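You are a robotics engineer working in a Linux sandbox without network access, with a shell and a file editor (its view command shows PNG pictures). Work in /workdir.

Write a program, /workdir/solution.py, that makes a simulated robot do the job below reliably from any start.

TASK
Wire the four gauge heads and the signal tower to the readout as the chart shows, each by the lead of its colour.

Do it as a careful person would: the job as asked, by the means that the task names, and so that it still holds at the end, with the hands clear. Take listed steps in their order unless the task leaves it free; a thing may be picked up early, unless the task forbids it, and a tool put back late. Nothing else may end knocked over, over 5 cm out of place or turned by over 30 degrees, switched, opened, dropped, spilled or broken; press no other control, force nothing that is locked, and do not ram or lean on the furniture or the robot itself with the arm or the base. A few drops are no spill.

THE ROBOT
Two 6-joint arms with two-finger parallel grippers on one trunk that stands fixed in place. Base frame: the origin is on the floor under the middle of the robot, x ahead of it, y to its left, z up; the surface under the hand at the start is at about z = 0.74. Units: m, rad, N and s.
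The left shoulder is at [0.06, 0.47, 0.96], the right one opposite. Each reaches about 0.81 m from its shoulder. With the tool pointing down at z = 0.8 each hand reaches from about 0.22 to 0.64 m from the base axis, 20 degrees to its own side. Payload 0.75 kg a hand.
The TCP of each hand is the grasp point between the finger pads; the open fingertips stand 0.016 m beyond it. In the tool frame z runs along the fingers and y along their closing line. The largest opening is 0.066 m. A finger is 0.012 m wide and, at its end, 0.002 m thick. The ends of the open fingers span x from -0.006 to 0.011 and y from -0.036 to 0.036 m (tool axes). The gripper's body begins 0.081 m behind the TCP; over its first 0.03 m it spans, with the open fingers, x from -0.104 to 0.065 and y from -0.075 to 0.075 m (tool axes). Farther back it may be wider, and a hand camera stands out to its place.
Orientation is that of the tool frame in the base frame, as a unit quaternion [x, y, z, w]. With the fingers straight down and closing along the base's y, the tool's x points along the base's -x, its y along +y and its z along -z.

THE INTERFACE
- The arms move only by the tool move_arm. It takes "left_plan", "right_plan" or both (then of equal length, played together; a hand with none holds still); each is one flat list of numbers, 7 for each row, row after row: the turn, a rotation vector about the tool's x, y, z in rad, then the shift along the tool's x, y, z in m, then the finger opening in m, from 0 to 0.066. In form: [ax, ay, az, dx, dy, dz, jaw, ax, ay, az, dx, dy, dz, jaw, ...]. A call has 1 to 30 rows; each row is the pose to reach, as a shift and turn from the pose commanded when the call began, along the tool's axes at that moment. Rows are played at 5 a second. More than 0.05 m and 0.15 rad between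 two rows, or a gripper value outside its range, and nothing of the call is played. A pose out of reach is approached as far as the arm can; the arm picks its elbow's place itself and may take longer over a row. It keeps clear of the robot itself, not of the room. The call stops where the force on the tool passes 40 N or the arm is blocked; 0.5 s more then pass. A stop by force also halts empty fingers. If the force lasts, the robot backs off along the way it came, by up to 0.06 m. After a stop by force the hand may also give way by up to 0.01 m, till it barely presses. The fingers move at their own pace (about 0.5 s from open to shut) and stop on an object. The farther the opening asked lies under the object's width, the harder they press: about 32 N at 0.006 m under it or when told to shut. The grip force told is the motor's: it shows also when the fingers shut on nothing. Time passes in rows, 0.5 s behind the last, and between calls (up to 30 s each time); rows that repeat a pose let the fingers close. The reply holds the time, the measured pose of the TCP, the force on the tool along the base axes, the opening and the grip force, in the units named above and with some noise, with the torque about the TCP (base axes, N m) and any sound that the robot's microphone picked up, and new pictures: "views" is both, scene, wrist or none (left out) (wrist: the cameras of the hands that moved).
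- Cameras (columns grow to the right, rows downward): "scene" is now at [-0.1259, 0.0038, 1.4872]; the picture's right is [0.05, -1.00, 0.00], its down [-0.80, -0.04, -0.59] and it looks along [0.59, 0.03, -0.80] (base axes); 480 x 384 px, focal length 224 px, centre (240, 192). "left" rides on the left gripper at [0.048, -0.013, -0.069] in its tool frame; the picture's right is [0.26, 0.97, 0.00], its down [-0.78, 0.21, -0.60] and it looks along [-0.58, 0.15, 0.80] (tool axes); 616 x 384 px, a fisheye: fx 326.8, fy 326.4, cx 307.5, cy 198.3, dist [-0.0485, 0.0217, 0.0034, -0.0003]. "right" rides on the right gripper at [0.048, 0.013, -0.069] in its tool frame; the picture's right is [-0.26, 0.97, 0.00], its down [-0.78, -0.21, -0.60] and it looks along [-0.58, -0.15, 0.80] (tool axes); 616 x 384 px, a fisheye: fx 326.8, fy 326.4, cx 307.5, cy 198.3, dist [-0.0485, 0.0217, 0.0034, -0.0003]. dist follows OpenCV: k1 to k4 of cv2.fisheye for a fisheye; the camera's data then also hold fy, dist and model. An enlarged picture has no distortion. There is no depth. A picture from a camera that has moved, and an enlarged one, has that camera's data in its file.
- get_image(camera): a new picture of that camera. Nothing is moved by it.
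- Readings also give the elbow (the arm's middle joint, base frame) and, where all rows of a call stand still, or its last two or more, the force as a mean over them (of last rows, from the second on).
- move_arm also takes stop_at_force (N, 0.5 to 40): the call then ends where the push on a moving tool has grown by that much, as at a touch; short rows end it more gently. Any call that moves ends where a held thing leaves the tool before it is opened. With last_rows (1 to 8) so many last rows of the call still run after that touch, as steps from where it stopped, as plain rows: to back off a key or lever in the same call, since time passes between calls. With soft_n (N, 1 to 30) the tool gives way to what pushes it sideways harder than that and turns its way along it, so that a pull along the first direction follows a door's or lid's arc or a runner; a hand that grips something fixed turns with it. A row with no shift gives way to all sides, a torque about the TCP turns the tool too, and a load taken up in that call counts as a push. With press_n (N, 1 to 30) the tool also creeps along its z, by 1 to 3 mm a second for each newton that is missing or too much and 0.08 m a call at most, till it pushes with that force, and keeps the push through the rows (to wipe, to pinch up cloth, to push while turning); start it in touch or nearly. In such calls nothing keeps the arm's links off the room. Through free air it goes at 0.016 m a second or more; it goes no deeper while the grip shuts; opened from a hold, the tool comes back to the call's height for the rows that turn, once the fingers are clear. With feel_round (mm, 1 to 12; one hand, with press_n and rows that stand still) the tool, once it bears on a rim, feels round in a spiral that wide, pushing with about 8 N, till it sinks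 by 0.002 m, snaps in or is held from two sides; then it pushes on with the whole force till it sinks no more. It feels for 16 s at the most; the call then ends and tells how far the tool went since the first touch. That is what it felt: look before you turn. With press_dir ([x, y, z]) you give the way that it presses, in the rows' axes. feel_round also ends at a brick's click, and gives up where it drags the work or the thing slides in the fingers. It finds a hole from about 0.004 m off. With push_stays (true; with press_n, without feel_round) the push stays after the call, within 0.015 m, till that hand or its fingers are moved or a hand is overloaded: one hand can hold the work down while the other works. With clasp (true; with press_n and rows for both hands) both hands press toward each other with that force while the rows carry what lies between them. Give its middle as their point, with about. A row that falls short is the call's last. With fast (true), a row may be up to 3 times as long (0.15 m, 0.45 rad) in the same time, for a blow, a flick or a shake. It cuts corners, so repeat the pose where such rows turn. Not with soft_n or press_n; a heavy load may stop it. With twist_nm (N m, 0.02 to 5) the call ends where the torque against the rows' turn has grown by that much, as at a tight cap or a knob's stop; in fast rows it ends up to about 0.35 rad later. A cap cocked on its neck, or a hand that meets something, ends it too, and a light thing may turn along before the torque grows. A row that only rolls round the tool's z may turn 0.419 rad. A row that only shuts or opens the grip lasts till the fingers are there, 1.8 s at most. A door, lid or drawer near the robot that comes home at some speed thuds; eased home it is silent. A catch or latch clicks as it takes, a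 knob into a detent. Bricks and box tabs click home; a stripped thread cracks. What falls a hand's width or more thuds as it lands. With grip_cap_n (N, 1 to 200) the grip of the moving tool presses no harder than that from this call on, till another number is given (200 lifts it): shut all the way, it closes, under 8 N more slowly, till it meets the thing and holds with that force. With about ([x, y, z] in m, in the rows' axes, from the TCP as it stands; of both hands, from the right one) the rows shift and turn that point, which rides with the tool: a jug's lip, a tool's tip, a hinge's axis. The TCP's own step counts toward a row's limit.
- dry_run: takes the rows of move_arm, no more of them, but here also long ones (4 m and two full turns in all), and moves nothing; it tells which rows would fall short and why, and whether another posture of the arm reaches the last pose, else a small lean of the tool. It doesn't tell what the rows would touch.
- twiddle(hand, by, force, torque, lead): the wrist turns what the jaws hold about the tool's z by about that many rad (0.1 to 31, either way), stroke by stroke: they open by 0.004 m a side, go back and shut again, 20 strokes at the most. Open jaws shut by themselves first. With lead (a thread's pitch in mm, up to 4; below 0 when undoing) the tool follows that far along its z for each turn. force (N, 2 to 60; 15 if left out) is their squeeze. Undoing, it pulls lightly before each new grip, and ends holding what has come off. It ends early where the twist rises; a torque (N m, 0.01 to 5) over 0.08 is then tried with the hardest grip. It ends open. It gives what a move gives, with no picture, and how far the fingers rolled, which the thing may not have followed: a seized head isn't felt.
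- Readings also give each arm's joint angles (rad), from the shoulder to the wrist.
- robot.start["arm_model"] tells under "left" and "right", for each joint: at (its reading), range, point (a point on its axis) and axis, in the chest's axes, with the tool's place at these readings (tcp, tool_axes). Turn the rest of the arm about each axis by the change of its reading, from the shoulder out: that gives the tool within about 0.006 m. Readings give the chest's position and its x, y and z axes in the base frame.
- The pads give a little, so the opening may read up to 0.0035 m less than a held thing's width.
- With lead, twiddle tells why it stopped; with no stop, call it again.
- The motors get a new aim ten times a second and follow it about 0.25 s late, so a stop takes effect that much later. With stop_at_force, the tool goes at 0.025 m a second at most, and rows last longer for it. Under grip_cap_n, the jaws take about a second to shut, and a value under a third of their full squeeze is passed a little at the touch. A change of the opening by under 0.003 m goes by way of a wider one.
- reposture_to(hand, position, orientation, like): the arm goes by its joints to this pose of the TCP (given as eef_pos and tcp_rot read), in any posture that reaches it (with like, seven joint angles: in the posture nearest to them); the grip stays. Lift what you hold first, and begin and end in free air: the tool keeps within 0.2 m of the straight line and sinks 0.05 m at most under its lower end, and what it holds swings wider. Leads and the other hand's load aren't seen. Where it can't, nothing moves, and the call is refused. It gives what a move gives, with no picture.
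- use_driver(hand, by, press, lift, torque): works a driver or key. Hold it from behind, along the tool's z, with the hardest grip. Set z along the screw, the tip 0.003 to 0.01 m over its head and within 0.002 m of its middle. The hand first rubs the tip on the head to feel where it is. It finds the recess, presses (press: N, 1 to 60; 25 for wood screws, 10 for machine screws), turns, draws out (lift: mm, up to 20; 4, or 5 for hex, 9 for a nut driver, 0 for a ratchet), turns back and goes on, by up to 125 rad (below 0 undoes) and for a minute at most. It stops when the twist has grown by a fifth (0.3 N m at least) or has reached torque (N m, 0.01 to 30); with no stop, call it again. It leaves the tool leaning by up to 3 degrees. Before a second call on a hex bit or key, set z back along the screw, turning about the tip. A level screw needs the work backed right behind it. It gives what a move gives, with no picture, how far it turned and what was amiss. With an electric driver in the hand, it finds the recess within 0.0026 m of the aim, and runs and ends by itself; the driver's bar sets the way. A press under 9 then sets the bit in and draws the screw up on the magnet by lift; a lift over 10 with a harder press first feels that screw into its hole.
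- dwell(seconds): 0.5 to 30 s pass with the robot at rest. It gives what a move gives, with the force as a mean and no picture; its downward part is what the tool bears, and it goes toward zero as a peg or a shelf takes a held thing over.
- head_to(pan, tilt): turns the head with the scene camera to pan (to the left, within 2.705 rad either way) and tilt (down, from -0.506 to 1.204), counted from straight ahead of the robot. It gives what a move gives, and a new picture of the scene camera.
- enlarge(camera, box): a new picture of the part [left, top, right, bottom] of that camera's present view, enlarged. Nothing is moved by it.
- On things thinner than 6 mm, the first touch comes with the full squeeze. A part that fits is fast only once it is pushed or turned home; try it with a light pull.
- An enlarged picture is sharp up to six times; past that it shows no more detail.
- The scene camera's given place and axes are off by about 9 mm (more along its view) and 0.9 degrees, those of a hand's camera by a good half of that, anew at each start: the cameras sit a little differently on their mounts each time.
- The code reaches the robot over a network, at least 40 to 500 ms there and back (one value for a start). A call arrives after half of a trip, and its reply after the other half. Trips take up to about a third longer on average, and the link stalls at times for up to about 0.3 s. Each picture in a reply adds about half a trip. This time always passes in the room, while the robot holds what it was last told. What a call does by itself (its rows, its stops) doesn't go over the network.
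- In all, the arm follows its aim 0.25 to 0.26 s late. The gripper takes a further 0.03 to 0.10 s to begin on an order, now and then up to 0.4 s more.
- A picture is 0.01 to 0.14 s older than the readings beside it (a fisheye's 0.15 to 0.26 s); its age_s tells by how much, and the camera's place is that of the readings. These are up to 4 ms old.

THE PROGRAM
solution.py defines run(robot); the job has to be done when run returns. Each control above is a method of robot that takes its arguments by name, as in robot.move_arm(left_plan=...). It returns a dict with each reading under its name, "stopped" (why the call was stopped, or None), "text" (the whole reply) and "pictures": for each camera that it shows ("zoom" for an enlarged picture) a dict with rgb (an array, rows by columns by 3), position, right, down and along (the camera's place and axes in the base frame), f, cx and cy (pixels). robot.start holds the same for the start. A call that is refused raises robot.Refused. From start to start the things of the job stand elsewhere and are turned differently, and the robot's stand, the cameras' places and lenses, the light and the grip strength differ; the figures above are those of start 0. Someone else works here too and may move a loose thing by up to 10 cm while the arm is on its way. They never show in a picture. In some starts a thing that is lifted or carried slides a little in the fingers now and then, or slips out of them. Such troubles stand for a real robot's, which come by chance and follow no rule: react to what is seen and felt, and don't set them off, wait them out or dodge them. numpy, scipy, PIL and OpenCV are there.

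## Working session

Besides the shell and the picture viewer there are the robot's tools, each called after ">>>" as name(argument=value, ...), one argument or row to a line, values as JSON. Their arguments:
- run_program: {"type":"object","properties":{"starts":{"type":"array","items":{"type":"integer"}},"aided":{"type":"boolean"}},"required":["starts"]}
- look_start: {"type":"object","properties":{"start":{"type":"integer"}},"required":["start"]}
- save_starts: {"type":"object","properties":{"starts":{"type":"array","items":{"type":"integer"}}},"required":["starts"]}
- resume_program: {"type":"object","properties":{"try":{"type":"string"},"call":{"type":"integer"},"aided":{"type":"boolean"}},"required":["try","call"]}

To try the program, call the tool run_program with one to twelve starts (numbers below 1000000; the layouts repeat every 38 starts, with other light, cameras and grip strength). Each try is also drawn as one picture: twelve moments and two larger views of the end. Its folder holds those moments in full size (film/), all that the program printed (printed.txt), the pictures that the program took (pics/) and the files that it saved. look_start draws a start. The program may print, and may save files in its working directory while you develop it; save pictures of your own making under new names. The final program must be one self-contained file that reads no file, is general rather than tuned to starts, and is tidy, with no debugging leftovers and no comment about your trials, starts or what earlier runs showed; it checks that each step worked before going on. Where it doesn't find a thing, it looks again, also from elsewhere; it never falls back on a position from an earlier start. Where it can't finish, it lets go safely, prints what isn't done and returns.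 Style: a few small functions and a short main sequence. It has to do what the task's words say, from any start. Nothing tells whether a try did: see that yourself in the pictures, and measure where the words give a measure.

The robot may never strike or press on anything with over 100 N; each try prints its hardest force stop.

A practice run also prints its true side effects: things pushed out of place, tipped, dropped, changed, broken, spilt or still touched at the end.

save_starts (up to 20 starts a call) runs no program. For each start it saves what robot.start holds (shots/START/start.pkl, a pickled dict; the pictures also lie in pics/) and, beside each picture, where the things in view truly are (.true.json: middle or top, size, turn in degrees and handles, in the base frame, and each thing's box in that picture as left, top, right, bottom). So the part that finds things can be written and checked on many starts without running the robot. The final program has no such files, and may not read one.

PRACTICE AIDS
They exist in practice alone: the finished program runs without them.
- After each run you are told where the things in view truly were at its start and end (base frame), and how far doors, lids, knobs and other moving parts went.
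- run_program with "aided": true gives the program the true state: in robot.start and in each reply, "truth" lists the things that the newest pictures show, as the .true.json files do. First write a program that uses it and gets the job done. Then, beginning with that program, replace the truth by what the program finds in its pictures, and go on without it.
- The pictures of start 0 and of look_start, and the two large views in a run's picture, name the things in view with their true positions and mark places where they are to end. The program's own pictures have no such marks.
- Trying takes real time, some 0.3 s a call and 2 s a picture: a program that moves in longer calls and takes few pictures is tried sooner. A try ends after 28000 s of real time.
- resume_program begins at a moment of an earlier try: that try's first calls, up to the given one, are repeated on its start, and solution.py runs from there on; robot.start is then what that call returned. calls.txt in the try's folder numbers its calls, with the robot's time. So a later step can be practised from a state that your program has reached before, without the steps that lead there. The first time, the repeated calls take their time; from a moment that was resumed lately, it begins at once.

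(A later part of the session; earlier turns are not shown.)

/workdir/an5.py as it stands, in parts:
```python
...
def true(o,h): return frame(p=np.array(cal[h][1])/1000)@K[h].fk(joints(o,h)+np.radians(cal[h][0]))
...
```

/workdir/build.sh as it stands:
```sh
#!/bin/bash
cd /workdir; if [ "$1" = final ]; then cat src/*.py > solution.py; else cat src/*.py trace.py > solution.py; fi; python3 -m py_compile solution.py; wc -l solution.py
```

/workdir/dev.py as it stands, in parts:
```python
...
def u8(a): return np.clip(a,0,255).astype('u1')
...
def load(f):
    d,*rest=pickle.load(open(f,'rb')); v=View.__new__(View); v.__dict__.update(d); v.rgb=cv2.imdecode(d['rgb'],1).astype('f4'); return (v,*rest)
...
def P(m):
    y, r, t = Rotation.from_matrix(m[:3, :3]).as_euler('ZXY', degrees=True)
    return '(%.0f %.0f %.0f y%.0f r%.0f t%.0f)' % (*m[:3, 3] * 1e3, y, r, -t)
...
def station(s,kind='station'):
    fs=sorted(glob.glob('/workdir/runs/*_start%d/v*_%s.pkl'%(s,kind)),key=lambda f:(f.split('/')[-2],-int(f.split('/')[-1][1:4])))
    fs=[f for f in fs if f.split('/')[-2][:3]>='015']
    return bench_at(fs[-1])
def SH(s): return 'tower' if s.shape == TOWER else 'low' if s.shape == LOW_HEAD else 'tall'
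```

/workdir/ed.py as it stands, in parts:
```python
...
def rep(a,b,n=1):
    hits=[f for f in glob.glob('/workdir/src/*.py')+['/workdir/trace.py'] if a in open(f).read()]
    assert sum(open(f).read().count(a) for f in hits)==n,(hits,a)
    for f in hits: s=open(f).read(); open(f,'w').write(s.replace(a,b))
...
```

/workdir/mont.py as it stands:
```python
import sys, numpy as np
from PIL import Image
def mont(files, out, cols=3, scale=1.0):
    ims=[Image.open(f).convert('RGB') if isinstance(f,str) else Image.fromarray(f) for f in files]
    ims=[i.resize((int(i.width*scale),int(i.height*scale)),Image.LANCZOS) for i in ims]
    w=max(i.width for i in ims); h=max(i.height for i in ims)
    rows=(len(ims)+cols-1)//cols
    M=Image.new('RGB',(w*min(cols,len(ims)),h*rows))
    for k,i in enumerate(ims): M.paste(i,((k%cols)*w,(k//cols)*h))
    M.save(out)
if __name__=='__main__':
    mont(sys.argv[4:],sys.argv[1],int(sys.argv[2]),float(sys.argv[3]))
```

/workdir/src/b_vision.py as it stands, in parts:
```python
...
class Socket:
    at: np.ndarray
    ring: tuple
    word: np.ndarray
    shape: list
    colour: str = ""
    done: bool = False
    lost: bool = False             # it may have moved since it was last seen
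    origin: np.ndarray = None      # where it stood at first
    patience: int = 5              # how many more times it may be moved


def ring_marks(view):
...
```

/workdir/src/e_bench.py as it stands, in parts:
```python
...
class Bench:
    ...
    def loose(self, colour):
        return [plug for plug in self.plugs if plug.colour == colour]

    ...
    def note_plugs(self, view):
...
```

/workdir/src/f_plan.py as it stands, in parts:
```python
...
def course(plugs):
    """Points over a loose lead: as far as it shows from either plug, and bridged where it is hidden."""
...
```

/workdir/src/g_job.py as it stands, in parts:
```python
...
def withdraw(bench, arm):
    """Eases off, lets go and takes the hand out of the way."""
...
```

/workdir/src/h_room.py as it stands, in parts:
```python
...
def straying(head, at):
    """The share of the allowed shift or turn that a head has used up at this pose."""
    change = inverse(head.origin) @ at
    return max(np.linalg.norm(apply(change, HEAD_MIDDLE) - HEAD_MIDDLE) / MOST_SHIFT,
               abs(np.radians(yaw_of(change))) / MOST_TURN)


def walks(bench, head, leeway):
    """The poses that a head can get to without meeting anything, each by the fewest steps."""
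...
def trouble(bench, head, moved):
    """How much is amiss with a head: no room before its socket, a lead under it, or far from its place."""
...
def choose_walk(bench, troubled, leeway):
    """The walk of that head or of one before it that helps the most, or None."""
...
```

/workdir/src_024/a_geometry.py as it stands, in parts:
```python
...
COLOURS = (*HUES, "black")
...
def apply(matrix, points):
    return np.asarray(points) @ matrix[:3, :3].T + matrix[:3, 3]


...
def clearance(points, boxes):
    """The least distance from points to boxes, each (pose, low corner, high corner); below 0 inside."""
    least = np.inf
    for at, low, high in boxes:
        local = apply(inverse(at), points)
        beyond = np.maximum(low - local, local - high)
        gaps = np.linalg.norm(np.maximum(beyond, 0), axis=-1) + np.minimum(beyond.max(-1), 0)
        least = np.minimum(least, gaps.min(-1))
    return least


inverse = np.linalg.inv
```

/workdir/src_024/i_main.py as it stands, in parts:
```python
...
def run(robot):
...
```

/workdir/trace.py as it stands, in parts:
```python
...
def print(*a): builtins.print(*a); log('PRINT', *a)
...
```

```bash
cd /workdir && cat src/h_room.py src/i_main.py; cat dev.py; cat t21.py; cat src/trace.py 2>/dev/null || cat trace.py
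```

```text
# ---------------------------------------------------------------- moving a head out of the way

MOST_SHIFT, MOST_TURN = 0.043, np.radians(24)      # how far from its place a head may be left
TIP, SWINGS = 0.14, np.radians([7.5, 15, 22.5, 30, 37.5])
HANDLE_GRIPS = [(tilt / 30, pose(tilt=tilt) @ pose(-0.005, 0, -0.01)) for tilt in (0, 12, 24, 36, 45)]


@dataclass(eq=False)
class Walk:
    """A head gets to the pose `to` in steps: each tips it on one foot and swings it by an angle."""
    cost: float
    head: Socket
    steps: list
    to: np.ndarray


def handle_of(head):
    """Where the fingers take a head: by its lamp, or by the arm on its post."""
    return pose(0.045, 0, 0.104) if head.shape == TOWER else pose(0.05, 0, 0.08)


def outward(foot):
    return unit((foot - HEAD_MIDDLE) * (1, 1, 0))


def swung(foot, angle, tip=0.0):
    """A head's motion in its own frame when it is tipped on a foot and swung round it."""
    return frame((0, 0, angle), foot) @ frame(tip * np.cross((0, 0, 1), outward(foot))) @ frame(place=-foot)


def straying(head, at):
    """The share of the allowed shift or turn that a head has used up at this pose."""
    change = inverse(head.origin) @ at
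    return max(np.linalg.norm(apply(change, HEAD_MIDDLE) - HEAD_MIDDLE) / MOST_SHIFT,
               abs(np.radians(yaw_of(change))) / MOST_TURN)


def walks(bench, head, leeway):
    """The poses that a head can get to without meeting anything, each by the fewest steps."""
    depth, half, top = head.shape[0][1]
    body = np.vstack([lattice(np.linspace(0, depth, 7), np.linspace(-half, half, 7), (-0.02, top - 0.003)),
                      apply(handle_of(head) @ HANDLE_GRIPS[0][1], hand_points(0.04))])
    boxes = [box for box in bench.obstacles()
             if box[0] is not head.at and clearance(apply(head.at, body), [box]) < 0.1]
    steps = [(foot, way * angle) for foot in lattice((0.005, depth - 0.005), (0.005 - half, half - 0.005), (-0.03,))
             for way in (-1, 1) for angle in SWINGS]
    tipped, upright = (np.array([swung(*step, tip) for step in steps]) for tip in (TIP, 0))
    limit, found, seen = max(leeway, straying(head, head.at)) + 0.6, [Walk(0, head, [], head.at)], set()
    for walk in found:
        moves = walk.to @ tipped
        rooms = clearance(body @ moves[:, :3, :3].swapaxes(1, 2) + moves[:, None, :3, 3], [PLATFORM, *boxes])
        for k in np.flatnonzero(np.minimum.accumulate(rooms.reshape(-1, len(SWINGS)), 1) > 0.003):
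            to = walk.to @ upright[k]
            cell = (*np.round(apply(to, HEAD_MIDDLE) / (0.008 * limit - 0.004)), round(yaw_of(to)))
            if cell not in seen and straying(head, to) < limit:
                seen.add(cell)
                found.append(Walk(0.6 + 0.1 * len(walk.steps), head, walk.steps + [steps[k]], to))
    return [walk for walk in found[1:] if straying(head, walk.to) < leeway]


def tightness(bench, head, moved):
    """What it costs to plug in at a head; where the hand does not fit, this grows with the overlap."""
    at = moved.get(head, head.at)
    if hold := cheapest(socket_holds(bench.arms, at, bench.obstacles(moved))):
        return hold.cost
    if not cheapest(socket_holds(bench.arms, at, [])):
        return 30
    boxes = [box for box in bench.devices(moved) if 0 < distance(box[0], at) < 0.25]
    leans = [at @ frame((roll, 0, 0), (-PIN - STANDOFF, 0, 0)) for roll in np.radians(range(-48, 49, 12))]
    points = np.vstack([apply(GRIPS[0][1], hand_points(AJAR)), PLUG_POINTS])
    gaps = clearance(np.array([apply(lean, points) for lean in leans])[:, :, None], [TABLE, *boxes])
    return 8 + np.sqrt(np.maximum(1 - gaps / 0.012, 0).sum(1).min())


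def trouble(bench, head, moved):
    """How much is amiss with a head: no room before its socket, a lead under it, or far from its place."""
    at = moved.get(head, head.at)
    housing, astray = [(at, *head.shape[0])], straying(head, at)
    total = 2 * min(astray, 1) ** 6 + 5 * (astray > 1.1) + (0 if head.done else 2 * tightness(bench, head, moved))
    for colour in filter(bench.empty, bench.courses):
        gap = clearance(bench.courses[colour], housing)
        total += 3 * ramp(gap, 0.008, -0.004) ** 2 + 20 * ramp(gap, -0.004, -0.012) + 10 * ramp(gap, 0, -0.03)
    return total + sum(1.5 * ramp(clearance(apply(plug.at, PLUG_POINTS), housing), 0.03, 0.01) for plug in bench.plugs)


def handle_hold(bench, walk):
    """How an arm can hold a head all through a walk, or None."""
    handle, end = walk.head.at @ handle_of(walk.head), walk.to @ handle_of(walk.head)
    way = (pose(), pose(0.02, 0, 0.05), inverse(handle) @ end @ pose(0.025, 0, 0.05))
    return cheapest(holds(bench.arms, HANDLE_GRIPS, handle, way, (0,), []))


def choose_walk(bench, troubled, leeway):
    """The walk of that head or of one before it that helps the most, or None."""
    near = [head for head in bench.heads if distance(head.at, troubled.at @ pose(-0.06)) < 0.14]
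    best, least = None, sum(trouble(bench, head, {}) for head in near)
    for walker in (head for head in near if head.shape != LOW_HEAD and head.patience > 0):
        for walk in walks(bench, walker, leeway):
            total = walk.cost
            for head in sorted(near, key=lambda head: head is not troubled):
                total += trouble(bench, head, {walker: walk.to}) if total < least else 0
            if total < least and handle_hold(bench, walk):
                best, least = walk, total
    return best


def swing(arm, head, foot, angle):
    """Tips the held head on one foot, swings it round that foot and sets it down."""
    at, grip, force = head.at, inverse(head.at) @ arm.hand, 5 if head.shape == TOWER else 7.5

    def lead(stages, force):
        hands = [at @ swung(foot, *stage) @ grip for stage in stages]
        way = (at @ swung(foot, stages[-1][0]))[:3, :3] @ outward(foot)
        arm.follow(hands, push=force * way)
        return (hands[-1] - arm.hand)[:3, 3] @ way

    stages = [(0, TIP / 3), (0, 2 * TIP / 3), (0, TIP)]
    while lead(stages, force) > 0.004:
        stages, force = stages[-2:], force + 1.5
        if force > 15:
            raise Setback("a head in the way does not tip")
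    for angles in np.array_split(np.linspace(0, angle, 7)[1:], 2):
        lead([(part, TIP) for part in angles], force)
    lead([(angle, 2 * TIP / 3), (angle, TIP / 3), (angle, 0)], 0.6 * force)
    lead([(angle, 0)], 0)
    head.at = pose(*(arm.hand @ inverse(grip))[:2, 3], SOCKET_Z, yaw_of(arm.hand @ inverse(grip)))
    if distance(head.at, at @ swung(foot, angle)) > 0.012:
        raise Setback("a head in the way did not follow the hand")


def walk_head(bench, walk, hold):
    arm, hand, head = hold.arm, hold.at @ hold.grip, walk.head
    arm.jaw = WIDE
    bench.travel(arm, pose(z=0.055) @ hand)
    for height in (0.04, 0.025, 0.012, 0):
        arm.go(pose(z=height) @ hand, learn=0.7)
    arm.grip(SHUT)
    head.lost = True
    if arm.opening < 0.0155:
        raise Setback("the fingers missed the head in the way")
    for foot, angle in walk.steps:
        swing(arm, head, foot, angle)
    head.lost = False


def make_room(bench):
    """Moves one head that blocks a socket or stands on a lead, or puts one back; False if none has to."""
    for head in bench.heads:
        amiss = trouble(bench, head, {})
        if walk := (amiss > 3.5 and choose_walk(bench, head, 1)) or (amiss > 12 and choose_walk(bench, head, 2.4)):
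            hold = handle_hold(bench, walk)
            walk.head.patience -= 1
            try:
                walk_head(bench, walk, hold)
            except Setback as setback:
                print(f"Looking again: {setback}.")
            withdraw(bench, hold.arm)
            return True
    return False


# ---------------------------------------------------------------- the job

MOST_MOVES = 45


def next_move(bench, in_vain):
    """The next move of the first lead that has one; a lead that keeps failing waits till last."""
    for colour in sorted(lead_order(bench), key=lambda c: sum(move.plug.colour == c for move in in_vain) // 6):
        search_plugs(bench, colour)
        if move := choose_move(bench, colour, in_vain):
            return move
    return None


def wire(bench):
    """One move at a time, with a fresh look at the bench before the first and after each."""
    in_vain = []
    bench.survey()
    for _ in range(MOST_MOVES):
        search_heads(bench)
        if not make_room(bench):
            move = next_move(bench, in_vain)
            if not move:
                return
            carry_out(bench, move)
            if not move.socket.done:
                in_vain.append(move)
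        bench.survey()


def report(bench):
    for colour in COLOURS:
        count = sum(socket.done for socket in bench.sockets if socket.colour == colour)
        if count < 2:
            print(f"Not done: the {colour} lead is plugged in at {count} of its 2 ends.")


def run(robot):
    bench = Bench(robot)
    for _ in range(3):
        try:
            if not any(socket.colour for socket in bench.sockets):
                read_station(bench)
            wire(bench)
            break
        except (Setback, robot.Refused) as setback:
            print(f"Beginning anew: {setback}.")
            for arm in bench.arms:
                withdraw(bench, arm)
    report(bench)
import glob, pickle, time, sys
exec(''.join(open(f).read() for f in sorted(glob.glob('/workdir/src/*.py'))))
from mont import mont
np.set_printoptions(precision=3,suppress=True,linewidth=170)
def u8(a): return np.clip(a,0,255).astype('u1')
def g3(a): return np.dstack([u8(a*255)]*3)
def load(f):
    d,*rest=pickle.load(open(f,'rb')); v=View.__new__(View); v.__dict__.update(d); v.rgb=cv2.imdecode(d['rgb'],1).astype('f4'); return (v,*rest)
def bench_at(f):
    import os
    v,st=load(f)
    class R:
        start=pickle.load(open(os.path.dirname(f)+'/start.pkl','rb'))
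        def head_to(s,**k): return s.start
    b=Bench(R()); b.photograph=lambda *a: v
    S=sorted([Socket(x[0],(PORT_RING,HEAD_RING)[x[1]-1],x[2],x[3] if isinstance(x[3],list) else TOWER if x[-2]=='black' else shape_behind(v,x[0]),*x[-2:]) for x in st['sockets']],key=lambda s:-s.at[1,3])
    b.ports=[s for s in S if s.ring is PORT_RING]; b.heads=[s for s in S if s.ring is HEAD_RING]; b.align_ports(b.ports)
    for a,e,m in zip(b.arms,st['errors'],st['mounts']): a.errors,a.mount=e,m
    return b,v
def P(m):
    y, r, t = Rotation.from_matrix(m[:3, :3]).as_euler('ZXY', degrees=True)
    return '(%.0f %.0f %.0f y%.0f r%.0f t%.0f)' % (*m[:3, 3] * 1e3, y, r, -t)
def M(m): return m and ' '.join([m.pick.arm.side,m.plug.colour,P(m.pick.at),P(m.pick.grip),m.action.__name__,'%.1f'%m.cost,P(m.place.at)])
def station(s,kind='station'):
    fs=sorted(glob.glob('/workdir/runs/*_start%d/v*_%s.pkl'%(s,kind)),key=lambda f:(f.split('/')[-2],-int(f.split('/')[-1][1:4])))
    fs=[f for f in fs if f.split('/')[-2][:3]>='015']
    return bench_at(fs[-1])
def SH(s): return 'tower' if s.shape == TOWER else 'low' if s.shape == LOW_HEAD else 'tall'
from dev import *
ims=[]
for s in range(25):
    try: b,v=station(s)
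    except Exception as e: print(s,'none'); continue
    b.note_plugs(v); im=u8(v.rgb).copy(); out=[]
    for c in COLOURS:
        if len(b.loose(c))!=2: out.append(c+' unseen'); continue
        pts=course(b.loose(c))
        for h in b.heads:
            g=clearance(pts,[(h.at,*h.shape[0])])
            if g<0.008: out.append('%s/%s %.0f'%(c,h.colour,g*1e3))
        pts[:,2]=.747
        for k,p in enumerate(v.project(pts)): cv2.circle(im,tuple(map(int,p)),3,(255,0,255) if k<30 else (0,255,255),-1)
    print(s,out)
    if out: i=cv2.resize(im[-520:-20,150:-150],(900,280),interpolation=cv2.INTER_AREA); cv2.putText(i,str(s),(5,270),0,.8,(255,255,255),2); ims.append(i)
if len(ims)%2: ims.append(ims[0]*0)
cv2.imwrite('tmp/m.png',np.vstack([np.hstack(ims[k:k+2]) for k in range(0,len(ims),2)])[...,::-1])


# ================================================================ DEV TRACE (not in the final file)
import pickle, time, traceback, builtins
np.set_printoptions(precision=1, suppress=True, linewidth=200)
_out = open('out.txt', 'w'); _S = {'n': 0, 'img': 0, 't': time.time(), 'last': {}}
def log(*a): builtins.print('[%d]' % _S['n'], *a, file=_out, flush=True)
def print(*a): builtins.print(*a); log('PRINT', *a)
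def P(m):
    y, r, t = Rotation.from_matrix(m[:3, :3]).as_euler('ZXY', degrees=True)
    return '(%.1f %.1f %.1f y%.1f r%.1f t%.1f)' % (*m[:3, 3] * 1e3, y, r, -t)
def SH(s): return 'tower' if s.shape == TOWER else 'low' if s.shape == LOW_HEAD else 'tall'
def save(name, rgb):
    _S['img'] += 1; f = 'v%03d_%s.jpg' % (_S['img'], name)
    cv2.imwrite(f, np.clip(rgb, 0, 255).astype('u1')[..., ::-1], [cv2.IMWRITE_JPEG_QUALITY, 92]); return f
def dump(f, view, *rest):
    d = dict(view.__dict__); d['rgb'] = cv2.imencode('.jpg', np.clip(view.rgb, 0, 255).astype('u1'), [cv2.IMWRITE_JPEG_QUALITY, 97, cv2.IMWRITE_JPEG_SAMPLING_FACTOR, cv2.IMWRITE_JPEG_SAMPLING_FACTOR_444])[1]
    pickle.dump((d, *rest), open(f[:-4] + '.pkl', 'wb'))
def overlay(view, at, pts):
    im = np.clip(view.rgb, 0, 255).astype('u1').copy()
    for p in np.clip(view.project(apply(at, pts)), -1e4, 1e4): cv2.circle(im, tuple(int(x * 8) for x in p), 9, (255, 0, 255), -1, cv2.LINE_AA, 3)
    return im
def wrap(owner, name):
    def deco(f):
        old = owner[name] if isinstance(owner, dict) else getattr(owner, name)
        new = lambda *a, **k: f(old, *a, **k)
        owner.__setitem__(name, new) if isinstance(owner, dict) else setattr(owner, name, new)
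    return deco
G = globals()
class Proxy:
    def __init__(s, r): s.r = r; s.start = r.start; s.Refused = r.Refused
    def __getattr__(s, n):
        def call(**k):
            try: o = getattr(s.r, n)(**k)
            except s.r.Refused as e: log('REFUSED', n, e); raise
            _S['n'] += 1; _S['last'].update(o)
            extra = [l for l in o.get('text', '').split('\n') if l and not l.startswith(('left_', 'right_', 'left joints', 'right joints', 'chest', 'head pan', 'time', 'stops so far'))]
            if extra and n not in ('enlarge', 'get_image', 'reposture_to', 'head_to') or 'heard' in o.get('text', ''): log('TEXT', n, extra)
            return o
        return call
@wrap(G, 'fit_plug')
def _(old, view, colour, guess, spread):
    at, f = old(view, colour, guess, spread)
    if view.rgb.shape[1] < 700 and view.fisheye is None:
        n = save(colour, overlay(view, at, circles((0, PLUG_RADIUS), (-BODY, PLUG_RADIUS), (PIN, .004), (-BODY - BOOT, .0032))[::3])); dump(n, view, colour, guess, spread, at, _S['arm'].hand)
        log('  plug', n, P(at), 'd', P(inverse(guess) @ at), 'f %.2f' % f, 'hand in plug', P(inverse(at) @ _S['arm'].hand))
    return at, f
@wrap(G, 'fit_ring')
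def _(old, view, ring, guess, spread):
    at, f = old(view, ring, guess, spread)
    if view.rgb.shape[1] < 700 and view.fisheye is None and spread[5]:
        n = save('ring', overlay(view, at, circles(*[(0, r) for r, _ in ring])[::3])); dump(n, view, len(ring), guess, spread, at, _S['arm'].hand)
        log('  ring%d' % len(ring), n, P(at), 'd', P(inverse(guess) @ at), 'f %.2f' % f)
    return at, f
@wrap(Arm, 'follow')
def _(old, arm, path, learn=0.0, push=(0, 0, 0)):
    _S['arm'] = arm; old(arm, path, learn, push)
    log('    go', arm.side[0], len(path), P(path[-1]), 'err', (arm.hand - path[-1])[:3, 3] * 1e3, 'F', _S['last'][arm.side + '_force'], arm.opening, 'push %.0f' % np.linalg.norm(push[:2]) if any(push) else '')
@wrap(Bench, 'photograph')
def _(old, b, *a):
    v = old(b, *a); _S['view'] = v; _S['bench'] = b; return v
def state(b): return {'sockets': [(s.at.copy(), len(s.ring), s.word, s.shape, s.colour, s.done) for s in b.sockets], 'errors': [a.errors for a in b.arms], 'mounts': [a.mount for a in b.arms], 'cam': b.camera_error}
@wrap(G, 'read_station')
def _(old, b):
    try: old(b)
    finally: dump(save('station', _S['view'].rgb), _S['view'], state(b))
    log('SOCKETS', [(s.colour, SH(s), P(s.at)) for s in sorted(b.sockets, key=lambda s: -s.at[1, 3])])
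    log('CAL cam', np.degrees(b.camera_error[:3]), b.camera_error[3:] * 1e3, *[(np.degrees(a.errors[:6]), a.errors[6:9] * 1e3, np.degrees(a.errors[9:]), a.mount[:3, 3] * 1e3) for a in b.arms])
@wrap(G, 'adjust')
def _(old, b, sightings):
    old(b, sightings)
    log('  adjust', ' '.join('%d:%.2f' % (len(m), np.degrees(max(np.linalg.norm(unit(apply(inverse(a.camera_at(q)), s.at[:3, 3])) - r) for r, s in m))) for a, q, m in sightings))
@wrap(Bench, 'survey')
def _(old, b):
    old(b); v = _S['view']; im = np.clip(v.rgb, 0, 255).astype('u1').copy()
    for p in b.plugs: cv2.arrowedLine(im, *[tuple(map(int, x)) for x in v.project(apply(p.at, [(-BODY, 0, 0), (PIN, 0, 0)]))], (255, 0, 255), 1, cv2.LINE_AA)
    for s in b.sockets: cv2.line(im, *[tuple(map(int, x)) for x in v.project(apply(s.at, [(-.04, 0, 0), (0, 0, 0)]))], (0, 255, 255) if s.done else (255, 128, 0), 1, cv2.LINE_AA)
    n = save('survey', im); dump(n, v, state(b)); log('SURVEY', n, 'done', sum(s.done for s in b.sockets), 'plugs', len(b.plugs), 't %.0f' % (time.time() - _S['t']))
@wrap(G, 'find_sockets')
def _(old, view):
    r = old(view)
    if view.rgb.shape[1] < 700: n = save('search', view.rgb); dump(n, view); log('  search', n, [(len(s.ring), SH(s), P(s.at)) for s in r])
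    return r
@wrap(G, 'assign_colours')
def _(old, b, chart):
    log('CHART', list(chart)); old(b, chart)
@wrap(G, 'carry_out')
def _(old, b, m):
    log('MOVE', m.pick.arm.side, m.plug.colour, P(m.pick.at), 'grip', P(m.pick.grip), m.action.__name__, P(m.place.at), 'costs %.1f %.1f %.1f tangle %.2f' % (m.cost, m.pick.cost, m.place.cost, tangle(m.plug))); return old(b, m)
@wrap(G, 'enter')
def _(old, m, held, nudge):
    r = old(m, held, nudge); log('  ENTER', r, P(inverse(m.socket.at) @ m.place.arm.hand @ held)); return r
@wrap(G, 'push_home')
def _(old, m, held):
    arm, socket = m.place.arm, m.socket; n = _S['n']
    try: return old(m, held)
    finally: log('  HOME', socket.colour, len(socket.ring), arm.side, P(inverse(socket.at) @ arm.hand @ held), arm.clicked, _S['n'] - n, _S['last'][arm.side + '_force'])
@wrap(G, 'walk_head')
def _(old, b, w, hold):
    log('SHOVE', w.head.colour, P(w.head.at), '->', P(w.to), len(w.steps), 'steps', P(hold.grip), 'trouble', *['%s %.1f>%.1f' % (h.colour, trouble(b, h, {}), trouble(b, h, {w.head: w.to})) for h in b.heads]); old(b, w, hold)
@wrap(G, 'swing')
def _(old, arm, head, foot, angle):
    want = head.at @ swung(foot, angle)
    try: old(arm, head, foot, angle)
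    finally: log('  SWING', foot[:2] * 1e3, '%.0f' % np.degrees(angle), P(head.at), 'off', P(inverse(want) @ head.at))
@wrap(G, 'search_heads')
def _(old, b):
    old(b)
    if any(h.origin is not None and straying(h, h.at) > 0.25 for h in b.heads): log('HEADS', *['%s %s %.2f;' % (h.colour, P(h.at), straying(h, h.at)) for h in b.heads if straying(h, h.at) > 0.25])
@wrap(G, 'run')
def _(old, robot):
    pickle.dump(robot.start, open('start.pkl', 'wb'))
    try: old(Proxy(robot))
    except Exception as e: print('CRASH', repr(e)); log(traceback.format_exc())
    log('END t %.0f' % (time.time() - _S['t']), _S['last'].get('time_s'))
```

```bash
cd /workdir && cat > t23.py <<'EOF'
from dev import *
for s in map(int,sys.argv[1:]):
    try: b,v=station(s)
    except Exception as e: print(s,'none'); continue
    for h in b.heads: h.origin=h.at.copy()
    b.top=b.note_plugs(v)
    b.courses={c:course(b.loose(c)) for c in COLOURS if len(b.loose(c))==2}
    print(s,' '.join('%s/%s %.1f'%(h.colour,SH(h),trouble(b,h,{})) for h in b.heads),flush=True)
    for it in range(6):
        t=time.time(); walk=None
        for head in b.heads:
            amiss=trouble(b,head,{})
            if walk:=(amiss>3.5 and choose_walk(b,head,1)) or (amiss>12 and choose_walk(b,head,2.4)): break
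        dt=time.time()-t
        if not walk:
            if dt>1: print('    none %.0fs'%dt)
            break
        print('   ',walk.head.colour,P(walk.head.at),'->',P(walk.to),len(walk.steps),'steps stray %.2f'%straying(walk.head,walk.to),'%.0fs'%dt,end=' ')
        walk.head.at=walk.to; walk.head.patience-=1
        print(' '.join('%s %.1f'%(h.colour,trouble(b,h,{})) for h in b.heads),flush=True)
EOF
(python3 t23.py 0 1 2 3 4 5 6 7 8 9 10 11 12 > tmp/a.txt 2>&1 &) ; timeout 560 python3 t23.py 13 14 15 16 17 18 19 20 21 22 23 24 26 > tmp/b.txt 2>&1; cat tmp/a.txt tmp/b.txt
```

```text
0 blue/tall 0.2 yellow/low 0.2 green/low 0.0 red/tall 0.0 black/tower 0.0
1 blue/low 0.1 yellow/low 0.0 green/low 0.8 red/tall 0.0 black/tower 0.1
2 blue/tall 0.0 yellow/low 1.4 green/low 0.0 red/tall 0.1 black/tower 0.0
3 blue/tall 0.0 yellow/low 0.0 green/low 0.0 black/tower 24.9 red/tall 0.0
    black (649 -249 770 y37 r0 t-0) -> (651 -286 770 y52 r0 t-0) 2 steps stray 0.67 40s blue 0.0 yellow 0.0 green 0.0 black 0.4 red 0.0
4 blue/tall 0.0 yellow/low 1.4 green/low 0.1 red/tall 0.2 black/tower 0.0
5 blue/tall 0.0 yellow/low 0.1 green/low 0.1 red/tall 0.0 black/tower 0.0
6 blue/tall 0.0 yellow/low 0.0 green/low 0.2 red/tall 0.0 black/tower 0.0
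7 blue/tall 0.1 yellow/low 0.0 green/low 0.1 red/tall 0.0 black/tower 0.3
8 blue/tall 6.6 yellow/low 0.0 green/low 0.0 black/tower 39.1 red/tall 0.7
    black (590 -392 770 y-11 r0 t-0) -> (618 -439 770 y12 r0 t-0) 2 steps stray 0.96 69s blue 6.6 yellow 0.0 green 0.0 black 4.1 red 0.7
    red (465 -396 770 y2 r0 t-0) -> (483 -379 770 y2 r0 t-0) 3 steps stray 0.57 75s blue 6.6 yellow 0.0 green 0.0 black 2.1 red 0.1
    none 32s
9 blue/tall 0.0 yellow/low 0.8 green/low 0.0 red/tall 0.0 black/tower 0.0
10 blue/tall 0.0 yellow/low 0.0 green/low 0.0 red/tall 0.0 black/tower 28.3
    black (635 -331 770 y-14 r0 t-0) -> (642 -373 770 y1 r0 t-0) 2 steps stray 0.75 47s blue 0.0 yellow 0.0 green 0.0 red 0.0 black 1.0
11 blue/tall 0.0 yellow/low 0.2 green/low 0.2 red/tall 0.0 black/tower 27.7
    black (691 -245 770 y2 r0 t-0) -> (689 -267 770 y17 r0 t-0) 1 steps stray 0.62 36s blue 0.0 yellow 0.2 green 0.2 red 0.0 black 0.4
12 blue/tall 0.0 yellow/low 0.0 green/low 0.2 red/tall 0.0 black/tower 0.0
13 blue/tall 0.0 yellow/low 0.0 green/low 0.0 red/tall 0.0 black/tower 0.0
14 blue/tall 0.0 yellow/low 0.0 green/low 0.4 red/tall 33.1 black/tower 0.5
    red (462 -398 770 y-3 r0 t-0) -> (502 -390 770 y-3 r0 t-0) 2 steps stray 0.94 28s blue 0.0 yellow 0.0 green 0.4 red 21.6 black 0.4
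    red (502 -390 770 y-3 r0 t-0) -> (507 -392 770 y5 r0 t-0) 3 steps stray 1.07 68s blue 0.0 yellow 0.0 green 0.4 red 5.4 black 0.2
    none 25s
15 blue/tall 0.0 yellow/low 0.0 green/low 0.0 red/tall 0.0 black/tower 0.1
16 blue/tall 0.2 yellow/low 0.0 green/low 0.1 red/tall 0.0 black/tower 4.4
    black (527 -376 770 y-4 r0 t-0) -> (522 -398 770 y11 r0 t-0) 1 steps stray 0.62 42s blue 0.2 yellow 0.0 green 0.1 red 0.0 black 0.2
17 blue/tall 0.0 yellow/low 0.6 green/low 0.2 red/tall 0.1 black/tower 1.0
18 blue/tall 0.0 yellow/low 0.5 green/low 0.0 red/tall 0.0 black/tower 35.1
    black (651 -330 770 y-4 r0 t-0) -> (655 -372 770 y11 r0 t-0) 2 steps stray 0.70 31s blue 0.0 yellow 0.5 green 0.0 red 0.0 black 0.7
19 blue/tall 33.0 yellow/low 0.0 green/low 0.1 black/tower 38.4 red/tall 0.0
    blue (483 335 770 y16 r0 t-0) -> (509 301 770 y23 r0 t-0) 2 steps stray 0.87 25s blue 5.2 yellow 0.0 green 0.1 black 38.4 red 0.0
    blue (509 301 770 y23 r0 t-0) -> (518 306 770 y23 r0 t-0) 2 steps stray 0.95 24s blue 3.8 yellow 0.0 green 0.1 black 38.4 red 0.0
    black (623 -302 770 y-18 r0 t-0) -> (645 -354 770 y5 r0 t-0) 2 steps stray 0.96 62s blue 3.8 yellow 0.0 green 0.1 black 23.6 red 0.0
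    red (498 -313 770 y3 r0 t-0) -> (491 -287 770 y-4 r0 t-0) 3 steps stray 0.52 65s blue 3.8 yellow 0.0 green 1.3 black 2.5 red 0.0
    none 26s
20 blue/tall 0.0 yellow/low 0.0 green/low 0.0 red/tall 0.0 black/tower 37.2
    black (630 -418 770 y1 r0 t-0) -> (649 -460 770 y16 r0 t-0) 2 steps stray 0.83 30s blue 0.0 yellow 0.0 green 0.0 red 0.0 black 1.2
21 blue/tall 0.0 yellow/low 0.0 green/low 0.4 black/tower 36.9 red/tall 33.0
    black (601 -337 770 y-8 r0 t-0) -> (642 -364 770 y14 r0 t-0) 3 steps stray 0.97 86s blue 0.0 yellow 0.0 green 0.4 black 5.0 red 33.0
```

```bash
cd /workdir && cat > t24.py <<'EOF'
from dev import *
import cProfile,pstats
b,v=station(8)
for h in b.heads: h.origin=h.at.copy()
b.top=b.note_plugs(v)
b.courses={c:course(b.loose(c)) for c in COLOURS if len(b.loose(c))==2}
h=[h for h in b.heads if h.colour=='black'][0]
print(len(walks(b,h,1)))
cProfile.run('w=choose_walk(b,h,1)','tmp/prof')
pstats.Stats('tmp/prof').sort_stats('cumtime').print_stats(22)
EOF
python3 t24.py | cut -c1-150; echo $OMP_NUM_THREADS; nproc
```

```text
509
Wed Dec 23 21:57:08 2026    tmp/prof

         25450017 function calls (25407076 primitive calls) in 47.269 seconds

   Ordered by: cumulative time
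   List reduced from 177 to 22 due to restriction <22>

   ncalls  tottime  percall  cumtime  percall filename:lineno(function)
        1    0.000    0.000   47.270   47.270 {built-in method builtins.exec}
        1    0.000    0.000   47.270   47.270 <string>:1(<module>)
        1    0.008    0.008   47.270   47.270 <string>:1494(choose_walk)
      921    0.040    0.000   26.358    0.029 <string>:1476(trouble)
      921    0.066    0.000   25.519    0.028 <string>:1462(tightness)
     1810    0.002    0.000   23.513    0.013 <string>:1056(cheapest)
45669/2731    0.028    0.000   23.511    0.009 {built-in method builtins.min}
     4724    0.571    0.000   23.495    0.005 <string>:1040(holds)
    25391    4.033    0.000   21.550    0.001 <string>:104(clearance)
        2    0.937    0.468   20.561   10.280 <string>:1439(walks)
    51276    0.022    0.000   20.537    0.000 {built-in method builtins.all}
   106425    0.053    0.000   20.529    0.000 <string>:1051(<genexpr>)
    55149    0.297    0.000   20.476    0.000 <string>:607(posture)
     8013    0.069    0.000   15.723    0.002 <string>:594(angles_for)
     8013    0.763    0.000   15.468    0.002 <string>:578(unchain)
   520431   13.893    0.000   13.893    0.000 {method 'reduce' of 'numpy.ufunc' objects}
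    66547    3.328    0.000   12.413    0.000 <string>:566(chain)
   154142    0.081    0.000    9.774    0.000 {method 'max' of 'numpy.ndarray' objects}
   456496    0.899    0.000    4.631    0.000 <string>:45(frame)
   678473    4.072    0.000    4.240    0.000 <string>:66(apply)



2
```

```bash
cd /workdir && pgrep -af python | head; ls; cat ed.py; cat tmp/b.txt | tail -5; cat sm.sh; cat drift.py | head -40
```

```text
__pycache__
an1.py
an10.py
an11.py
an2.py
an3.py
an4.py
an5.py
an6.py
an7.py
an8.py
an9.py
body1.py
body2.py
build.sh
crop.py
dev.py
drift.py
e1.py
e2.py
e3.py
e4.py
e5.py
ed.py
ev.py
exp_arm.py
exp_arm2.py
exp_base.py
exp_kin.py
exp_lag.py
exp_press.py
exp_survey.py
fin.py
last.py
mkexp.py
mock.py
mont.py
ms.py
mv.sh
pics
runs
seg.sh
sh.sh
shots
shots.py
sm.sh
socks.py
solution.py
src
src_015
src_024
st.py
start0
sv.py
t0.py
t1.py
t10.py
t11.py
t12.py
t13.py
t14.py
t15.py
t2.py
t20.py
t21.py
t22.py
t23.py
t24.py
t3.py
t4.py
t5.py
t6.py
t7.py
t8.py
t9.py
tmp
trace.py
import glob
def rep(a,b,n=1):
    hits=[f for f in glob.glob('/workdir/src/*.py')+['/workdir/trace.py'] if a in open(f).read()]
    assert sum(open(f).read().count(a) for f in hits)==n,(hits,a)
    for f in hits: s=open(f).read(); open(f,'w').write(s.replace(a,b))
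def span(a,b,new):
    """replace from the start of text a up to the start of text b (b=None: end of file)"""
    hits=[f for f in glob.glob('/workdir/src/*.py')+['/workdir/trace.py'] if a in open(f).read()]
    assert len(hits)==1,(hits,a)
    s=open(hits[0]).read(); i=s.index(a); j=s.index(b,i) if b else len(s); open(hits[0],'w').write(s[:i]+new+s[j:])
    none 26s
20 blue/tall 0.0 yellow/low 0.0 green/low 0.0 red/tall 0.0 black/tower 37.2
    black (630 -418 770 y1 r0 t-0) -> (649 -460 770 y16 r0 t-0) 2 steps stray 0.83 30s blue 0.0 yellow 0.0 green 0.0 red 0.0 black 1.2
21 blue/tall 0.0 yellow/low 0.0 green/low 0.4 black/tower 36.9 red/tall 33.0
    black (601 -337 770 y-8 r0 t-0) -> (642 -364 770 y14 r0 t-0) 3 steps stray 0.97 86s blue 0.0 yellow 0.0 green 0.4 black 5.0 red 33.0
#!/bin/bash
for d in "$@"; do echo "== $d $(grep SURVEY $d/out.txt | tail -1 | cut -d' ' -f3-) $(grep END $d/out.txt)"; grep -E 'PRINT|REFUSED|TEXT' $d/out.txt | grep -v "\['heard: snap'\]" | cut -c1-220; done
# how far each device moved between the first and last survey (as the program sees it)
from dev import *
for d in sys.argv[1:]:
    fs=sorted(glob.glob(d+'/v*_survey.pkl')); a,b=[pickle.load(open(f,'rb'))[1]['sockets'] for f in (fs[0],fs[-1])]
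    out=[]
    for k,(s,t) in enumerate(zip(a,b)):
        c=inverse(s[0])@t[0]; m=np.array(HEAD_MIDDLE); sh=np.linalg.norm(apply(c,m)-m)*1e3; y=yaw_of(c)
        if (k==2 or k>4) and (sh>8 or abs(y)>6): out.append('%s %.0fmm %.0fdeg'%(s[-2] if k>4 else 'readout',sh,y))
    print(d[5:],sum(t[-1] for t in b),out)
```

```bash
cd /workdir && cat > tmp/e.py <<'EOF'
from ed import *
rep('''    least = np.inf
    for at, low, high in boxes:
        local = apply(inverse(at), points)
        beyond = np.maximum(low - local, local - high)
        gaps = np.linalg.norm(np.maximum(beyond, 0), axis=-1) + np.minimum(beyond.max(-1), 0)
        least = np.minimum(least, gaps.min(-1))
    return least
''','''    least, columns = np.inf, np.reshape(points, (-1, 3)).T.copy()
    for at, low, high in boxes:
        local = at[:3, :3].T @ (columns - at[:3, 3:])
        beyond = np.maximum(np.reshape(low, (3, 1)) - local, local - np.reshape(high, (3, 1)))
        gaps = np.linalg.norm(np.maximum(beyond, 0), axis=0) + np.minimum(beyond.max(0), 0)
        least = np.minimum(least, gaps.reshape(np.shape(points)[:-1]).min(-1))
    return least
''')
EOF
PYTHONPATH=. python3 tmp/e.py && python3 t24.py | cut -c1-150
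```

```text
509
Wed Dec 23 22:13:18 2026    tmp/prof

         25421550 function calls (25378609 primitive calls) in 27.782 seconds

   Ordered by: cumulative time
   List reduced from 183 to 22 due to restriction <22>

   ncalls  tottime  percall  cumtime  percall filename:lineno(function)
        1    0.000    0.000   27.783   27.783 {built-in method builtins.exec}
        1    0.000    0.000   27.783   27.783 <string>:1(<module>)
        1    0.007    0.007   27.783   27.783 <string>:1494(choose_walk)
      921    0.038    0.000   22.495    0.024 <string>:1476(trouble)
      921    0.059    0.000   21.698    0.024 <string>:1462(tightness)
     1810    0.002    0.000   20.770    0.011 <string>:1056(cheapest)
45669/2731    0.025    0.000   20.768    0.008 {built-in method builtins.min}
     4724    0.508    0.000   20.755    0.004 <string>:1040(holds)
    51276    0.020    0.000   19.196    0.000 {built-in method builtins.all}
   106425    0.049    0.000   19.189    0.000 <string>:1051(<genexpr>)
    55149    0.267    0.000   19.140    0.000 <string>:607(posture)
     8013    0.064    0.000   14.731    0.002 <string>:594(angles_for)
     8013    0.713    0.000   14.493    0.002 <string>:578(unchain)
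    66547    3.117    0.000   11.610    0.000 <string>:566(chain)
        2    0.742    0.371    4.967    2.483 <string>:1439(walks)
   456496    0.839    0.000    4.329    0.000 <string>:45(frame)
    25391    2.198    0.000    4.166    0.000 <string>:104(clearance)
    58955    1.005    0.000    3.946    0.000 <string>:58(turn_of)
   456496    2.519    0.000    2.519    0.000 {Rodrigues}
```

```bash
cd /workdir && ls shots | tr '\n' ' '; python3 - <<'EOF'
import json,glob
for s in range(28):
    fs=glob.glob(f'shots/{s}/pics/*scene*.true.json')
    if not fs: continue
    d=json.load(open(fs[0]))
    th=d if isinstance(d,list) else d.get('things',d)
    if s==0: print([ (t['name'] if isinstance(t,dict) else t) for t in th]); print(th[0] if isinstance(th,list) else list(th.items())[0])
EOF
```

```text
0 1 10 11 12 13 14 15 16 17 18 19 2 20 21 22 23 24 25 26 27 3 4 5 6 7 8 9 ['blue lead', 'blue plug', 'blue plug', 'yellow lead', 'yellow plug', 'yellow plug', 'green lead', 'green plug', 'green plug', 'red lead', 'red plug', 'red plug', 'black lead', 'black plug', 'black plug', 'gauge readout']
{'name': 'blue lead', 'centre': [0.29, -0.102, 0.743], 'corners': [[0.311, -0.194, 0.742], [0.307, 0.009, 0.747], [0.263, 0.008, 0.747], [0.274, -0.193, 0.742]], 'top_z': 0.747, 'box': [242, 215, 297, 231]}
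```

```bash
cd /workdir && python3 - <<'EOF'
import json,glob
for s in range(28):
    out={}
    for f in glob.glob(f'shots/{s}/pics/*.true.json'):
        d=json.load(open(f))
        th=d if isinstance(d,list) else d.get('things',d)
        for t in th:
            if 'lead' not in t['name'] and 'plug' not in t['name']: out[t['name']]=t
    if s<3: print(s,list(out))
    for n,t in out.items():
        if 'chart' in n: print(s,t)
EOF
python3 - <<'EOF'
import sys; sys.path.insert(0,'/workdir')
from dev import *
ims=[]
for s in (3,11,18,19,21,10):
    b,v=station(s); im=cv2.resize(u8(v.rgb),(900,int(900*v.rgb.shape[0]/v.rgb.shape[1])),interpolation=cv2.INTER_AREA); im=cv2.resize(im,(900,540)); cv2.putText(im,str(s),(5,30),0,1,(255,255,255),2); ims.append(im)
cv2.imwrite('/workdir/tmp/m.png',np.vstack([np.hstack(ims[k:k+2]) for k in range(0,6,2)])[...,::-1])
EOF
```

```text
0 ['gauge readout']
1 ['flatness head']
2 ['runout head']
```

View /workdir/tmp/m.png

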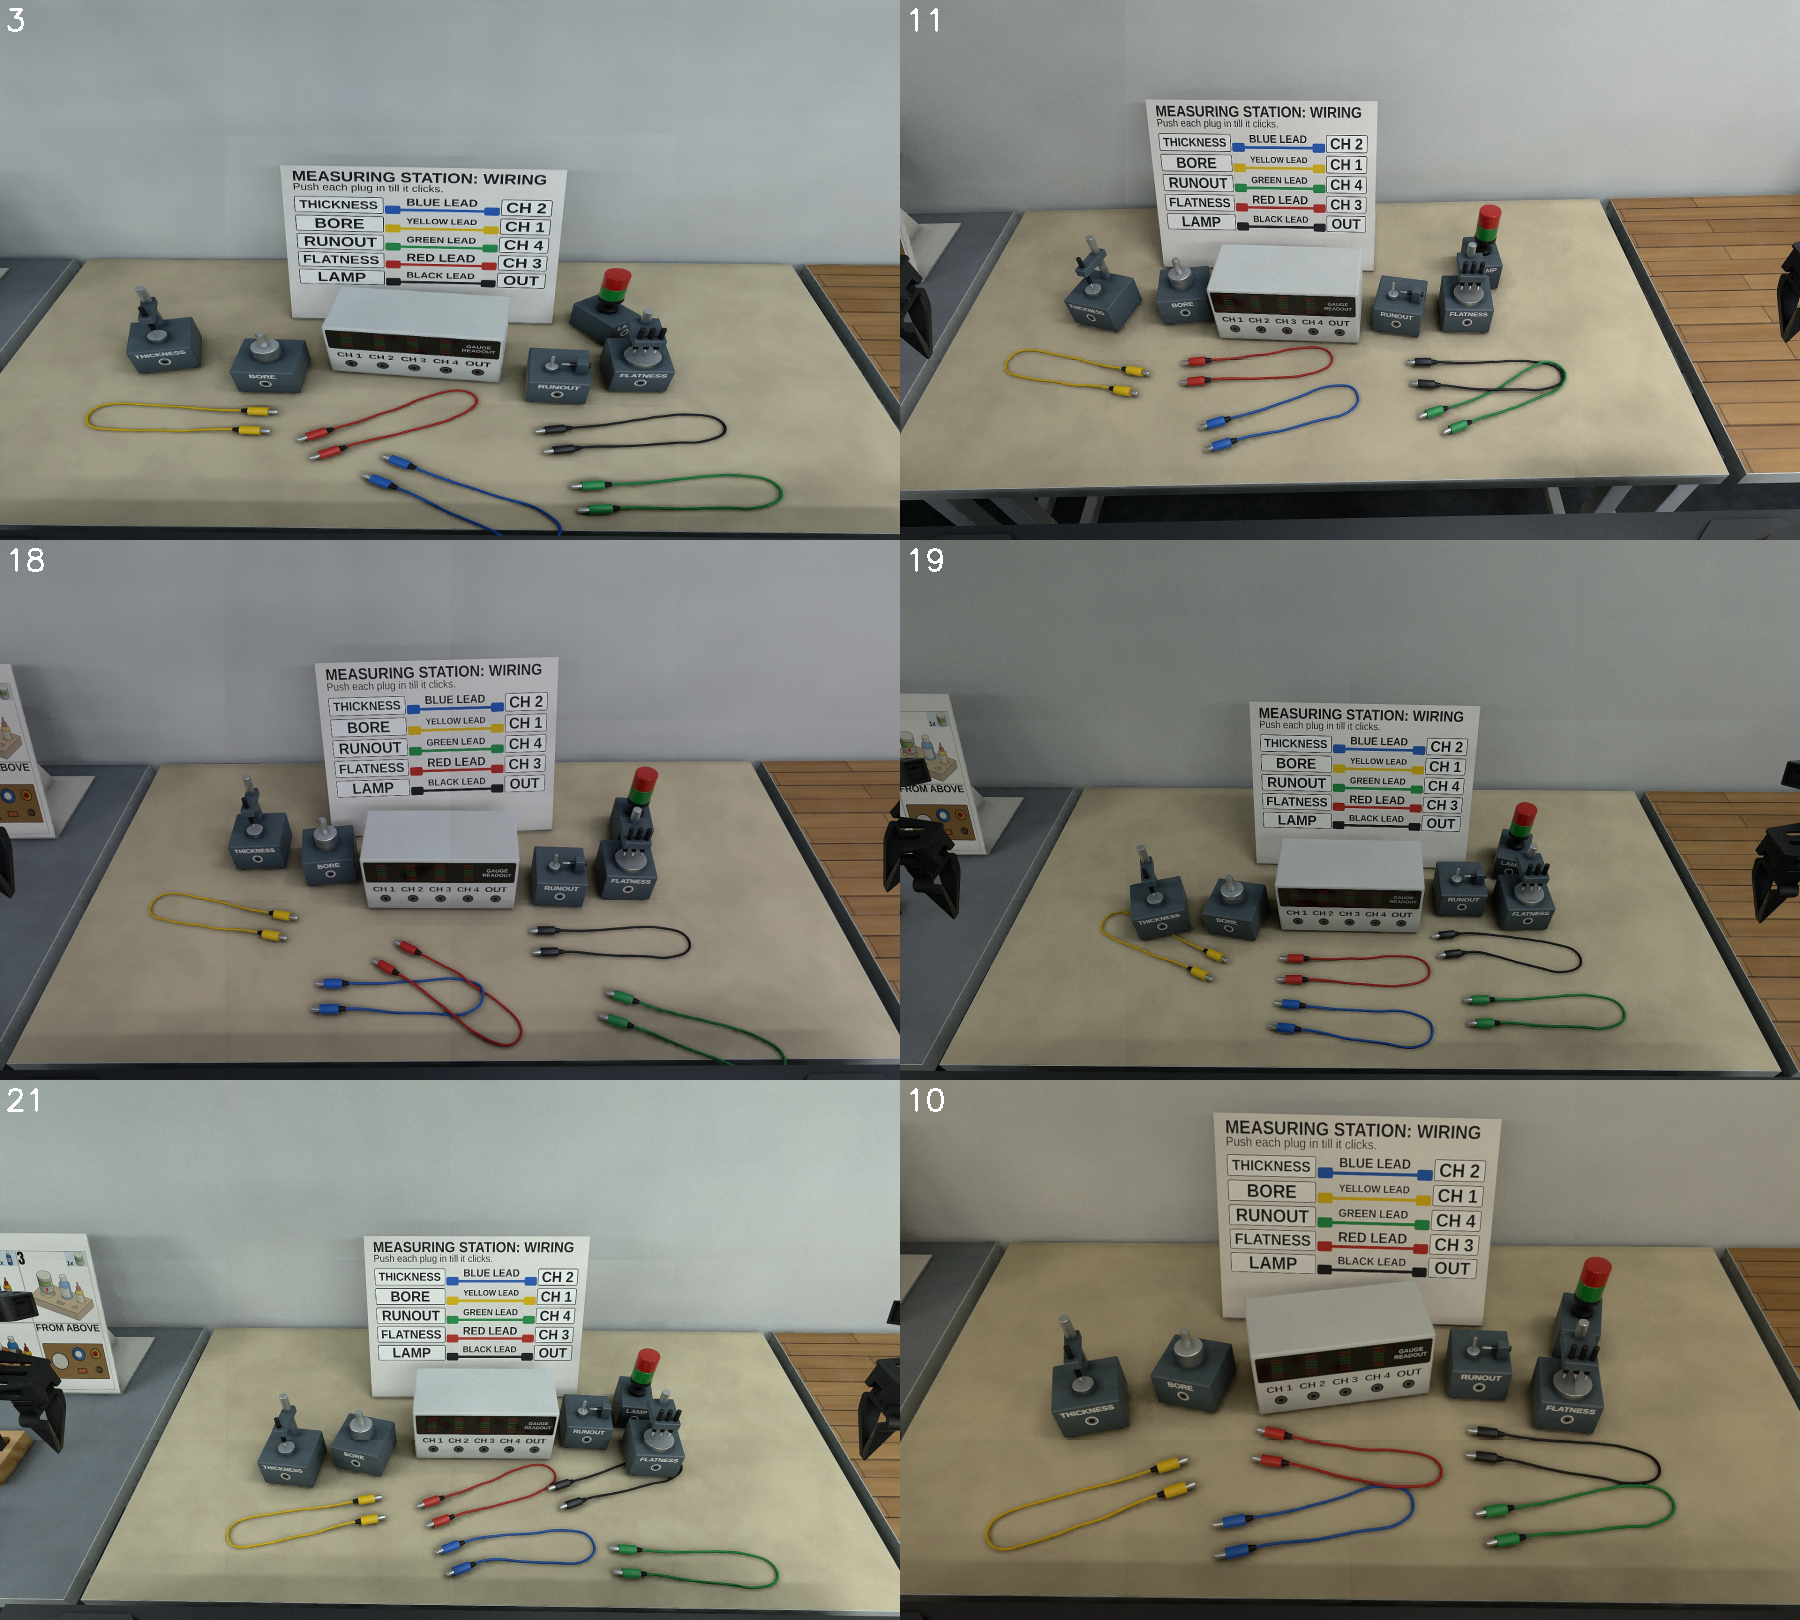

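```bash
cd /workdir && cat > tmp/e.py <<'EOF'
from ed import *
rep('''    patience: int = 5              # how many more times it may be moved
''','''    patience: int = 5              # how many more times it may be moved
    bearable: float = 3.5          # how much trouble is put up with before that is tried
''')
rep('''        if walk := (amiss > 3.5 and choose_walk(bench, head, 1)) or (amiss > 12 and choose_walk(bench, head, 2.4)):
''','''        if amiss < head.bearable:
            continue
        if walk := choose_walk(bench, head, 1) or (amiss > 12 and choose_walk(bench, head, 2.4)):
''')
rep('''            withdraw(bench, hold.arm)
            return True
''','''            withdraw(bench, hold.arm)
            return True
        head.bearable = min(amiss + 1, 12) if straying(head, head.at) < 1.1 else head.bearable
''')
EOF
PYTHONPATH=. python3 tmp/e.py && ./build.sh && (python3 t23.py 21 24 > tmp/a.txt 2>&1 &) ; timeout 560 python3 t23.py 22 23 26 > tmp/b.txt 2>&1; sleep 20; cat tmp/a.txt tmp/b.txt; timeout 300 python3 mock.py runs/015_start4 70 | tail
```

```text
1731 solution.py
21 blue/tall 0.0 yellow/low 0.0 green/low 0.4 black/tower 36.9 red/tall 33.0
    black (601 -337 770 y-8 r0 t-0) -> (642 -364 770 y14 r0 t-0) 3 steps stray 0.97 50s blue 0.0 yellow 0.0 green 0.4 black 5.0 red 33.0
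    red (480 -349 770 y-3 r0 t-0) -> (445 -350 770 y20 r0 t-0) 2 steps stray 0.95 37s blue 0.0 yellow 0.0 green 0.7 black 2.1 red 30.6
    red (445 -350 770 y20 r0 t-0) -> (520 -352 770 y12 r0 t-0) 4 steps stray 0.93 14s blue 0.0 yellow 0.0 green 0.4 black 32.1 red 3.4
    black (642 -364 770 y14 r0 t-0) -> (626 -388 770 y14 r0 t-0) 3 steps stray 0.96 23s blue 0.0 yellow 0.0 green 0.4 black 23.6 red 3.4
22 blue/tall 29.7 yellow/low 0.0 green/low 0.0 red/tall 0.0 black/tower 36.9
    blue (424 321 770 y37 r0 t-0) -> (447 341 770 y22 r0 t-0) 2 steps stray 0.70 11s blue 0.2 yellow 0.0 green 0.0 red 0.0 black 36.9
    black (582 -362 770 y6 r0 t-0) -> (594 -413 770 y28 r0 t-0) 2 steps stray 0.94 18s blue 0.2 yellow 0.0 green 0.0 red 0.0 black 1.6
23 blue/tall 0.1 yellow/low 0.0 green/low 0.1 red/tall 0.1 black/tower 0.0
26 blue/tall 0.0 yellow/low 0.0 green/low 0.0 black/tower 28.4 red/tall 0.0
    black (628 -285 770 y-33 r0 t-0) -> (637 -252 770 y-48 r0 t-0) 2 steps stray 0.62 17s blue 0.0 yellow 0.0 green 0.0 black 16.1 red 0.0
    black (637 -252 770 y-48 r0 t-0) -> (613 -399 770 y19 r0 t-0) 4 steps stray 2.19 54s blue 0.0 yellow 0.0 green 0.0 black 7.0 red 0.0
    none 11s
Not done: the red lead is plugged in at 1 of its 2 ends.
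Not done: the yellow lead is plugged in at 0 of its 2 ends.
Not done: the blue lead is plugged in at 0 of its 2 ends.
123 761
```

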